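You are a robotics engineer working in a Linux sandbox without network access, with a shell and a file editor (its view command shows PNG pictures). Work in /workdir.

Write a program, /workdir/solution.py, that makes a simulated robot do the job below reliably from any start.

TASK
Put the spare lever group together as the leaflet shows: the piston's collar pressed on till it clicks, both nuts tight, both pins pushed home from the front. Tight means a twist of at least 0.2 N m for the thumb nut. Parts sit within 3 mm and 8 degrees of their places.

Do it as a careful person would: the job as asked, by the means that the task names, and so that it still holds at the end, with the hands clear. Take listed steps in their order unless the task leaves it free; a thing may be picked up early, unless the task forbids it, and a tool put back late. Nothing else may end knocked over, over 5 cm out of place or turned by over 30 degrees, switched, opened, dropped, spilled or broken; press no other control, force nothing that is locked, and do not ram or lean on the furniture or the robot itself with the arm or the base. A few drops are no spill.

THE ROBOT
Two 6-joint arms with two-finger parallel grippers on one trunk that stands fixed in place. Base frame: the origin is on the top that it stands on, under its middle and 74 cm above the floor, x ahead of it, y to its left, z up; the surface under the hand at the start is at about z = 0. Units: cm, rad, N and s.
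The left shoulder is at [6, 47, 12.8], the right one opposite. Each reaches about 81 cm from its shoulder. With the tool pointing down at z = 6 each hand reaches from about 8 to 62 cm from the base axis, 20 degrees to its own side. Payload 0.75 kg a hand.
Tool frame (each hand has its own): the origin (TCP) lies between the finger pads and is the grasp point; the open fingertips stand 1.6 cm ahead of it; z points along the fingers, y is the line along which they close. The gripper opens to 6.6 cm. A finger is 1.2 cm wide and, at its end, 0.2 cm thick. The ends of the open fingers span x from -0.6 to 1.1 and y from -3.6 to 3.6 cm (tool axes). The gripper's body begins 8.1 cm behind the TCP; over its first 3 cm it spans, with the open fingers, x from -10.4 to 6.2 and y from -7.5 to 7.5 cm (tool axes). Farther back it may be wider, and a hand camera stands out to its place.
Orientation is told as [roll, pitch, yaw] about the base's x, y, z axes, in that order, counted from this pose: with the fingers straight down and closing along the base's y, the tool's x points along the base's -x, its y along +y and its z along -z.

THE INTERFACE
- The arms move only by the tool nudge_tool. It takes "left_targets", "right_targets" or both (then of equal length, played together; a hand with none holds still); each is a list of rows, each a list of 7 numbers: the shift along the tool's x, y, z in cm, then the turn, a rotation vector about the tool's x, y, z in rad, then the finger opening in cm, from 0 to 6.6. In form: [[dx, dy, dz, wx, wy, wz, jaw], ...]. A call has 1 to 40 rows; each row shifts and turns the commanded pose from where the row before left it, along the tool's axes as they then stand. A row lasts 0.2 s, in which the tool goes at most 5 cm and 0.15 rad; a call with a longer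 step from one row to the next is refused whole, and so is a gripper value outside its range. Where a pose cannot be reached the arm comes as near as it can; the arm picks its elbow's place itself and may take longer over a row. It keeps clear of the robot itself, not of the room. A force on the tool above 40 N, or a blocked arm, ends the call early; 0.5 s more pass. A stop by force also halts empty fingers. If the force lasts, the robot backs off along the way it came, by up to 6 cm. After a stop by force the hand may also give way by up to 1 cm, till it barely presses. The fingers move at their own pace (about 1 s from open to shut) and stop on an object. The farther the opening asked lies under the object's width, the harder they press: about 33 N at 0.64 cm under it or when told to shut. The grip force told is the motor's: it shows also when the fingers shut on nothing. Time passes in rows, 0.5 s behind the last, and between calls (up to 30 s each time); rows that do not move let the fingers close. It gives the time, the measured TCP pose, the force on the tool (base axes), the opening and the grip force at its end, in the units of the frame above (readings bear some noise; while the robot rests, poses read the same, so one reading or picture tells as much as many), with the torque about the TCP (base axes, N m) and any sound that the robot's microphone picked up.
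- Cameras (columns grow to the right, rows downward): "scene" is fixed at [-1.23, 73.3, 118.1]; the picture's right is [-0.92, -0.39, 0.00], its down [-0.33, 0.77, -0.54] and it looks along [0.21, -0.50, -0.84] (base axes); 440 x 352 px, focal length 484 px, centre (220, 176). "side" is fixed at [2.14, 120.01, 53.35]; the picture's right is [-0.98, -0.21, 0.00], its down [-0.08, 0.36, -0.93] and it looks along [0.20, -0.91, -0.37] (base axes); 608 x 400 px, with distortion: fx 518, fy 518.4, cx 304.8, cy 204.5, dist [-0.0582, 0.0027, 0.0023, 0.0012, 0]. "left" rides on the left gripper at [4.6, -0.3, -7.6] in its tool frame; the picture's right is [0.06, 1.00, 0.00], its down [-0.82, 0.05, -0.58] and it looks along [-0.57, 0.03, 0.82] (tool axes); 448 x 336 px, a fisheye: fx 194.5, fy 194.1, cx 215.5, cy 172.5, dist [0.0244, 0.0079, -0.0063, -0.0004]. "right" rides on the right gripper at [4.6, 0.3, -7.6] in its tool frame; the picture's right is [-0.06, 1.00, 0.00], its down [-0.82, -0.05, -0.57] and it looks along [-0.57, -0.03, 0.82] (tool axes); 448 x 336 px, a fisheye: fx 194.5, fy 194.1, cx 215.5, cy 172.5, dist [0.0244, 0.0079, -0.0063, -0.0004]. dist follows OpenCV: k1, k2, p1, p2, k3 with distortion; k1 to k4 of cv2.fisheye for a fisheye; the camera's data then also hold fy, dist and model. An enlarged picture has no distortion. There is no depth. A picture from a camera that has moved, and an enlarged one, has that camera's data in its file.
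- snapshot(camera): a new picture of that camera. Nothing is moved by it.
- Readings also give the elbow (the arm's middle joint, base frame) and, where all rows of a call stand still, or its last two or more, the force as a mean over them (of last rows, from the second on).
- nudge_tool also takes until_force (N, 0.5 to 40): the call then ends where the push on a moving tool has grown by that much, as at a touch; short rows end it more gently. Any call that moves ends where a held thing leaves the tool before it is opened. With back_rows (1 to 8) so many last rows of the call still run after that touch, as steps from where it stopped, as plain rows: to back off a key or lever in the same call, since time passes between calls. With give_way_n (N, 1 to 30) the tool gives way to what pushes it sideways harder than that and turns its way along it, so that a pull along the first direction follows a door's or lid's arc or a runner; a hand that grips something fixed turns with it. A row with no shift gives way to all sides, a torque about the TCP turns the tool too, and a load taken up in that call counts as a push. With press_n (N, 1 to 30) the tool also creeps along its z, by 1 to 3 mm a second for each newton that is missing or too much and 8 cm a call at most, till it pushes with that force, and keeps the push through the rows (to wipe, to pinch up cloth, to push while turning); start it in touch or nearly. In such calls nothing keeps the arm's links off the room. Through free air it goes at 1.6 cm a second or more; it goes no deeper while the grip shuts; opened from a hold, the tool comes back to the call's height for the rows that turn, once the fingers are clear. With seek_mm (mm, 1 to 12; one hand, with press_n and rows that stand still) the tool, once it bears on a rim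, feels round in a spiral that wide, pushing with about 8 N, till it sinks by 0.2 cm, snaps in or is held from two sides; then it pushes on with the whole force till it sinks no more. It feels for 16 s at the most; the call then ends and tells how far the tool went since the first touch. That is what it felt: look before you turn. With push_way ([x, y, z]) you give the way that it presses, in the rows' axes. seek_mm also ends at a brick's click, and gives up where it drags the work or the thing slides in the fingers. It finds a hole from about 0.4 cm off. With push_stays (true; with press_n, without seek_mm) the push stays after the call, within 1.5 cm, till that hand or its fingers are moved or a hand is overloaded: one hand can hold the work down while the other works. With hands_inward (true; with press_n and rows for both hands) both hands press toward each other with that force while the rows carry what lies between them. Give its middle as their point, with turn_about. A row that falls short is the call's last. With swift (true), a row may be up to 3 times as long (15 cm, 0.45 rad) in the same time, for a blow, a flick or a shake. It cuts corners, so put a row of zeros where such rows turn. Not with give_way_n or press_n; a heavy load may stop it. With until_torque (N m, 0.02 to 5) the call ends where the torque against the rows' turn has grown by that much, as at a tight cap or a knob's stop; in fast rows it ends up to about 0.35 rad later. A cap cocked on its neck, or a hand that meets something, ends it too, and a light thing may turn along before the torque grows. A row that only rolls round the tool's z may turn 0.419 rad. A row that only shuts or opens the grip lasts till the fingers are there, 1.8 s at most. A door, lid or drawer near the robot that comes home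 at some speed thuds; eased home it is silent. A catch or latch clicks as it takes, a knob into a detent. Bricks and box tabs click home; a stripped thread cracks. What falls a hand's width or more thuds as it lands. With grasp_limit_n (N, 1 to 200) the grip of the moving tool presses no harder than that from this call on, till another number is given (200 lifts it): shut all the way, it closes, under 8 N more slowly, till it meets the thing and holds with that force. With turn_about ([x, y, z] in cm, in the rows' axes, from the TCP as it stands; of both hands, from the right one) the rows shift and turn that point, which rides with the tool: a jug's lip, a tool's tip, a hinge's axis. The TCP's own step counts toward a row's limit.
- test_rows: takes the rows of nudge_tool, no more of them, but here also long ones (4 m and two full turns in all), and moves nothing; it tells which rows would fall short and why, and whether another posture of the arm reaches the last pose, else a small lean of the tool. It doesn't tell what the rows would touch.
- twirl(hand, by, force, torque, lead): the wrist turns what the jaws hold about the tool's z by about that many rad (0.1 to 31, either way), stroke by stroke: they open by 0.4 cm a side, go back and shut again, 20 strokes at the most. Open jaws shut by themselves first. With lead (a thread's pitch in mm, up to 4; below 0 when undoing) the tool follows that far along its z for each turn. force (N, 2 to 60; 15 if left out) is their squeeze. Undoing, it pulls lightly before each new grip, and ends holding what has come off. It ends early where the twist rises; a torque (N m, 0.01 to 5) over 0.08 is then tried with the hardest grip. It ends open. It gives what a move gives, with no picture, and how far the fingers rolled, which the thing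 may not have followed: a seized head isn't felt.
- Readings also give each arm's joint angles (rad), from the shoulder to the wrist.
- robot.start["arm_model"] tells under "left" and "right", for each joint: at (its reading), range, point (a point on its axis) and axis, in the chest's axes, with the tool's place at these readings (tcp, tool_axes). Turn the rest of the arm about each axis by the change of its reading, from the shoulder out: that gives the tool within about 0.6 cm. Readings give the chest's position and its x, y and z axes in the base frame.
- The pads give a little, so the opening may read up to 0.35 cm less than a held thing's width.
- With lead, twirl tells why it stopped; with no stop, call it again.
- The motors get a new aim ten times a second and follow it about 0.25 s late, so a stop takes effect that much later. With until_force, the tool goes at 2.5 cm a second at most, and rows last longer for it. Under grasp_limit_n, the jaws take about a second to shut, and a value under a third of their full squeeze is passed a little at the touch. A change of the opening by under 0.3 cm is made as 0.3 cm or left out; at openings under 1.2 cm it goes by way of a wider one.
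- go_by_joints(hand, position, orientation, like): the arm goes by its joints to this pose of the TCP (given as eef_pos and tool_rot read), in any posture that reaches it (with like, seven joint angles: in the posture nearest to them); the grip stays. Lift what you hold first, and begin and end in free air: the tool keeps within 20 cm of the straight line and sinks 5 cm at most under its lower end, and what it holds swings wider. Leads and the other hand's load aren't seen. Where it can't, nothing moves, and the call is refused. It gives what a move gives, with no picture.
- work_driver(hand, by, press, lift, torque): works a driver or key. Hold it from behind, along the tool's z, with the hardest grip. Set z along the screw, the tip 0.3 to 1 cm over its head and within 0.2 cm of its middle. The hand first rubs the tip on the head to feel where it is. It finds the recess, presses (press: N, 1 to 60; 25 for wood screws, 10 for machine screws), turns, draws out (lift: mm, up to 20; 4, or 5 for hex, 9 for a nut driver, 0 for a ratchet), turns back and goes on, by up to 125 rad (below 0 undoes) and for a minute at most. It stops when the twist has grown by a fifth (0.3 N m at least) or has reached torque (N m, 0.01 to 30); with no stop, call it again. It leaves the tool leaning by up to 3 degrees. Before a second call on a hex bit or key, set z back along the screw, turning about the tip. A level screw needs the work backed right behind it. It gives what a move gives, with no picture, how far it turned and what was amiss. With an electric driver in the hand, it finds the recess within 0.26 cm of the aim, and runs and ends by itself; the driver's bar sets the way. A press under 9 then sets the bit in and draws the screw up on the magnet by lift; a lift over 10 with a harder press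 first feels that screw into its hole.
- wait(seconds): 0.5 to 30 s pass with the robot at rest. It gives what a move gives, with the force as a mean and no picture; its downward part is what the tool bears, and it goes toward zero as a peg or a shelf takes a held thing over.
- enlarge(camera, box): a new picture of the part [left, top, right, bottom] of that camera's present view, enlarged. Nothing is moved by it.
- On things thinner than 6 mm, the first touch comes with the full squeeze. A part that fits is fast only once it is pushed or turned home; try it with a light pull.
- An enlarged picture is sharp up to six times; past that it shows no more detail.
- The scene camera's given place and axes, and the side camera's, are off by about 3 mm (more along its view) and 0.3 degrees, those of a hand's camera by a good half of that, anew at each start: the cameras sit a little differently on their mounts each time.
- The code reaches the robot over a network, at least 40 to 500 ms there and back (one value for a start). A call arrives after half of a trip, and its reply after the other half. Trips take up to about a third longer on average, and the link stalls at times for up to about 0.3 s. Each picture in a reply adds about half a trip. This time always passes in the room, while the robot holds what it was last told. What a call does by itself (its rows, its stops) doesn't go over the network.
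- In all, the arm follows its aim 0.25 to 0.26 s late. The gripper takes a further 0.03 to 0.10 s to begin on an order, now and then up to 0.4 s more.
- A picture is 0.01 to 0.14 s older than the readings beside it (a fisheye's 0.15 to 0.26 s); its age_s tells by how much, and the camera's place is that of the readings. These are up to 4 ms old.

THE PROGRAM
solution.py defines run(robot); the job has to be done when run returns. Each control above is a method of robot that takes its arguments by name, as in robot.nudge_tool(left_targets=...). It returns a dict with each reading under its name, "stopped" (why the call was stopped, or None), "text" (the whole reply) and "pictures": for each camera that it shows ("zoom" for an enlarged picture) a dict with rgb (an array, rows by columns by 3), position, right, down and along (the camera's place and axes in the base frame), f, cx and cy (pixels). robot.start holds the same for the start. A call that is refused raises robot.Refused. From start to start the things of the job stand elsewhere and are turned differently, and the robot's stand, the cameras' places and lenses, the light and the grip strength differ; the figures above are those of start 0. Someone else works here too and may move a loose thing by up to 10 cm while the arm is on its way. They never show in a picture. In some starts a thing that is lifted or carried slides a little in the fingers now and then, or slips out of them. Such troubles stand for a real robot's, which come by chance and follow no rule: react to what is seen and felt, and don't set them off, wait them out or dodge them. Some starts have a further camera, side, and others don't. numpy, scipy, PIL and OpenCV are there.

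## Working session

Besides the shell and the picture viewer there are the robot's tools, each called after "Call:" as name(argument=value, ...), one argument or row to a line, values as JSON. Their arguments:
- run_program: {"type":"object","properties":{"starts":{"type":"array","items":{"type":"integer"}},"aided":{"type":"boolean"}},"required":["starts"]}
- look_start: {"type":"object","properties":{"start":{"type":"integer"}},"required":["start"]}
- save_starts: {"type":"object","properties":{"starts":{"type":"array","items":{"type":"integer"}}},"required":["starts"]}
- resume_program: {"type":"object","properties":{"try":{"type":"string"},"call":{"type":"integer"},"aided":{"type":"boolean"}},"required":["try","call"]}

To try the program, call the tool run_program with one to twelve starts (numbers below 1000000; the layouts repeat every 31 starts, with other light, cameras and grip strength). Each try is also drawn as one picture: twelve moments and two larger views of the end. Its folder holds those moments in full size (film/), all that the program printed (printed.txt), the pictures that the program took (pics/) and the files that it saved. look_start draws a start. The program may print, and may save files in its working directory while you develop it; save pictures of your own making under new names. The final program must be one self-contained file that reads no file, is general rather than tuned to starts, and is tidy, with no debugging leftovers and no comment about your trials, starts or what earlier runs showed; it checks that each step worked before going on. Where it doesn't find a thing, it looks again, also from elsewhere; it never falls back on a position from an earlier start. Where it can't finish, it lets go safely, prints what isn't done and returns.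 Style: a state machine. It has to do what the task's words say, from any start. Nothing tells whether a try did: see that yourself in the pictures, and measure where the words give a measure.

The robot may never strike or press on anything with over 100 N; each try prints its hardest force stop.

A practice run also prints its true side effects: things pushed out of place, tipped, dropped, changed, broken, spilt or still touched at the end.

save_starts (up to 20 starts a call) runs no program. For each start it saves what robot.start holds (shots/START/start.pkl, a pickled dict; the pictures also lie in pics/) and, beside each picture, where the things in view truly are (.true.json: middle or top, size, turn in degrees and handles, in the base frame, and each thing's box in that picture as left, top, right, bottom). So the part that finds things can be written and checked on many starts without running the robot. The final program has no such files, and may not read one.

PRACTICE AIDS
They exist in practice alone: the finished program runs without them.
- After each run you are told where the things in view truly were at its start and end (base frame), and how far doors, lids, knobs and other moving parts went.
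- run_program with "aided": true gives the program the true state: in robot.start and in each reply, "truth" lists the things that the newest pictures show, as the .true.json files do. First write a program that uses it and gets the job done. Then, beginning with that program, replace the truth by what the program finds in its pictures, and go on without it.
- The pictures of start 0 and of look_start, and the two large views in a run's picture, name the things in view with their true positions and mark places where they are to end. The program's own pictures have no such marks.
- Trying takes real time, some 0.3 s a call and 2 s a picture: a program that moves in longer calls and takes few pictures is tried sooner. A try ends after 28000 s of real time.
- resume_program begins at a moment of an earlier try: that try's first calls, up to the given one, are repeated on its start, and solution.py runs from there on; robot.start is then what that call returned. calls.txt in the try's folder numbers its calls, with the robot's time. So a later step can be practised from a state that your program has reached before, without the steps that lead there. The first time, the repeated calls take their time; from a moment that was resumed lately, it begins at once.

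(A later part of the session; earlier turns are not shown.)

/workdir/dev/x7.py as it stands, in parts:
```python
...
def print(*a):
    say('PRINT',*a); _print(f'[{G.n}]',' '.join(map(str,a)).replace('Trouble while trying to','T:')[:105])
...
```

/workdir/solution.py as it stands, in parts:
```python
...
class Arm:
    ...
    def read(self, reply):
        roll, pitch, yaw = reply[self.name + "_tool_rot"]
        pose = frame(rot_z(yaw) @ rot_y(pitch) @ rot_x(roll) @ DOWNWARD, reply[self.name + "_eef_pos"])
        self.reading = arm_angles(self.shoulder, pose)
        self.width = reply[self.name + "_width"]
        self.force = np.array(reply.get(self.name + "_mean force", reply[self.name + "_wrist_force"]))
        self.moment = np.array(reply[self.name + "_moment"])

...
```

View /tmp/m105.png

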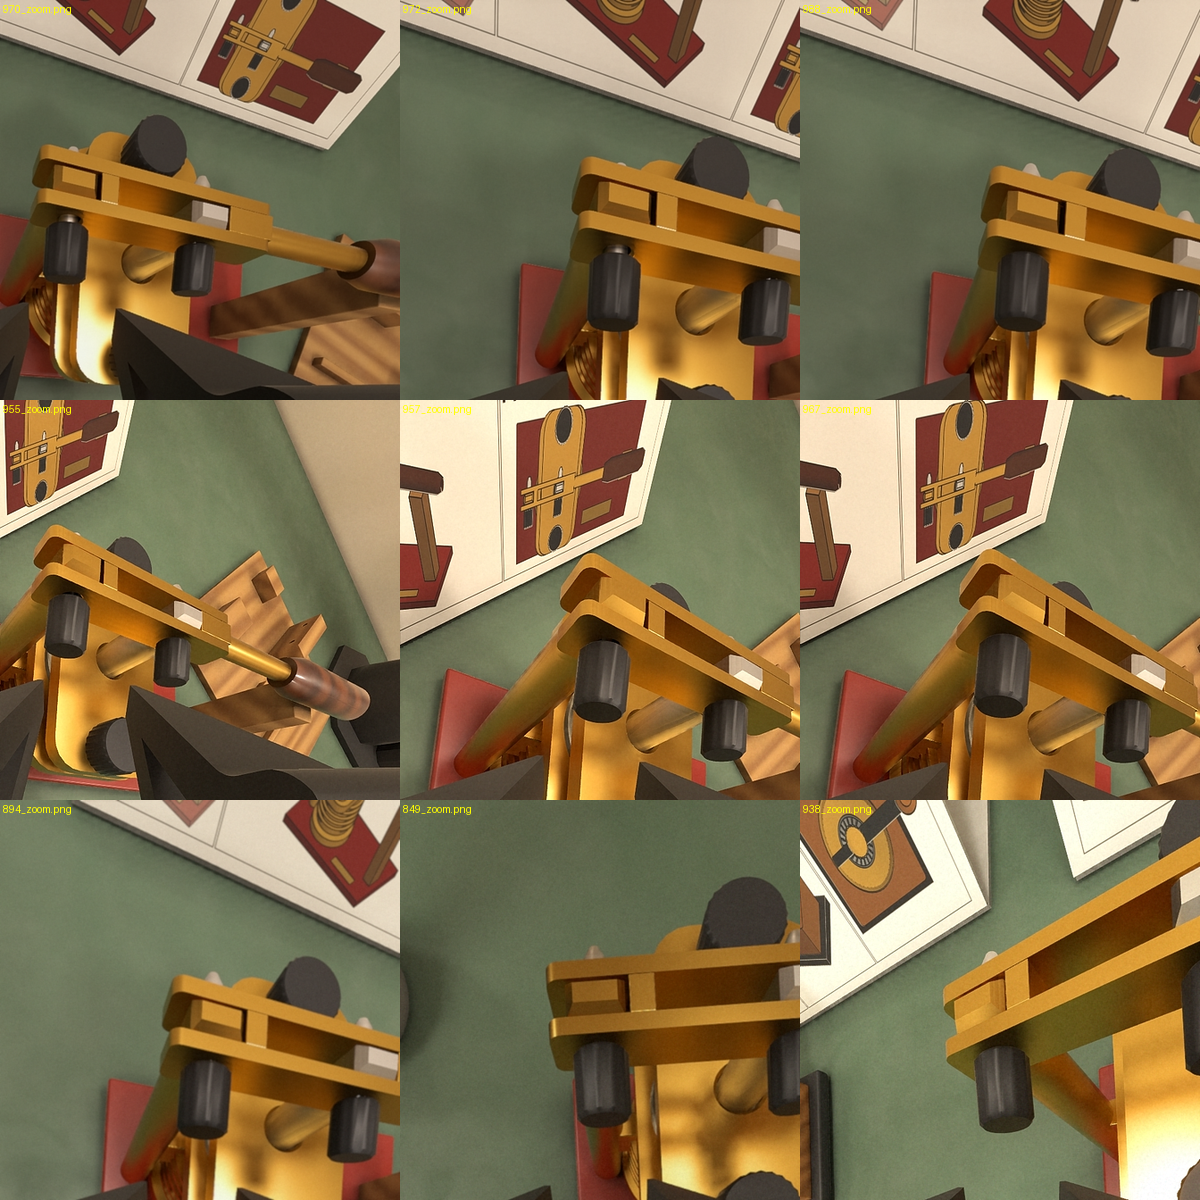

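View /tmp/m105b.png

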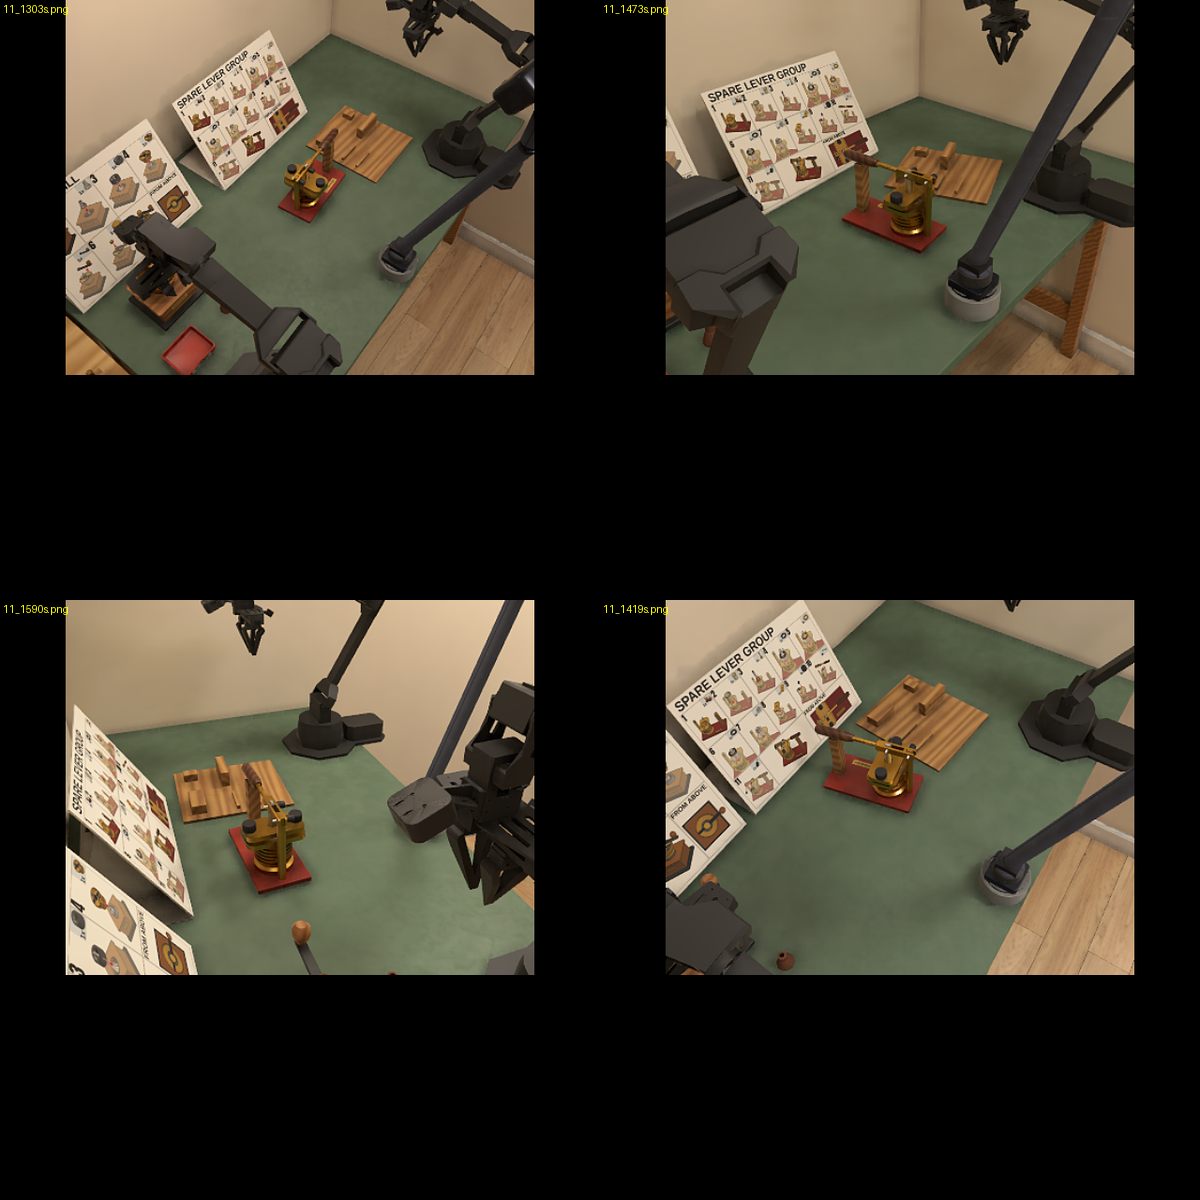

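```bash
cd /workdir; cmp solution.py runs/105_start1069/solution.py && echo "same as tried"; grep -n -i "debug\|trial\|earlier run\|layout\|aided\|truth\|TODO\|np\.load\|imread\|open(" solution.py; grep -n "print(" solution.py; python3 -c "import ast;ast.parse(open('solution.py').read());print('parses')"; tail -60 solution.py
```

```text
same as tried
2802:                print(f"Trouble while trying to {self.step.text}: {trouble}")
2806:        print("Not done: " + "; ".join(undone) if undone else "The lever group is put together.")
2917:        print(f"The {self.step.thing.kind.name} is not in its place; taking it again.")
parses
            cameras = [arm.camera, cell.other(arm).camera, *cell.fixed_cameras]
            step.done = any(cell.sees_stacked(camera, thing) for camera in cameras)
            if not step.done:
                thing.lose([thing.whereabouts(), thing.taken_from])
                raise Trouble(f"the {kind.name} is not seen in the liner")
        else:
            seat = thing.pose
            cell.belief.loosen(thing, spread(0.15 * (kind is LEVER), 0.3, 0.02, 0.02))
            if not cell.look(arm, [*step.guides[:1], thing])[-1]:
                cell.sight(arm, thing)
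            off = gap(seat, thing.pose)
            thing.correct(np.r_[UP * max(0.0, -off[2]), 0, 0, 0])
            step.done = max(norm(off[:2]), off[2]) < SEATED_WITHIN[0] and norm(off[3:5]) < SEATED_WITHIN[1]
        if not step.done:
            return self.take_again()
        return self.choose

    def take_again(self):
        print(f"The {self.step.thing.kind.name} is not in its place; taking it again.")
        self.step.troubles += 1
        return self.fetch if self.step.troubles < TRIES_A_STEP else self.give_up

    def fasten(self):
        self.step.action()
        self.step.done = True
        return self.choose

    def turn_nut(self, nut, how):
        strokes = self.cell.grasp_nut(nut)
        how(strokes)
        self.cell.withdraw(strokes.arm, [nut])

    def recover(self):
        """Get both hands into free air; a part that keeps giving trouble is set down and gripped anew."""
        cell = self.cell
        if self.step.troubles > TRIES_A_STEP + 2:
            return self.give_up
        if self.move and self.step.troubles > 1:
            self.step.shunned.append(self.move)
        for arm in cell.arms:
            cell.check_load(arm, self.move and self.move.place)
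            cell.retreat(arm)
            thing = arm.held
            if thing and self.step.troubles % 2 == 0 and cell.set_down(arm):
                cell.sight(arm, thing)
        return self.choose if self.surveyed else self.survey

    def give_up(self):
        for arm in self.cell.arms:
            if arm.held:
                self.cell.set_down(arm, anyhow=True)
        return self.finish

    def finish(self):
        for arm in self.cell.arms:
            self.cell.park(arm)


def run(robot):
    Job(robot).run()
```

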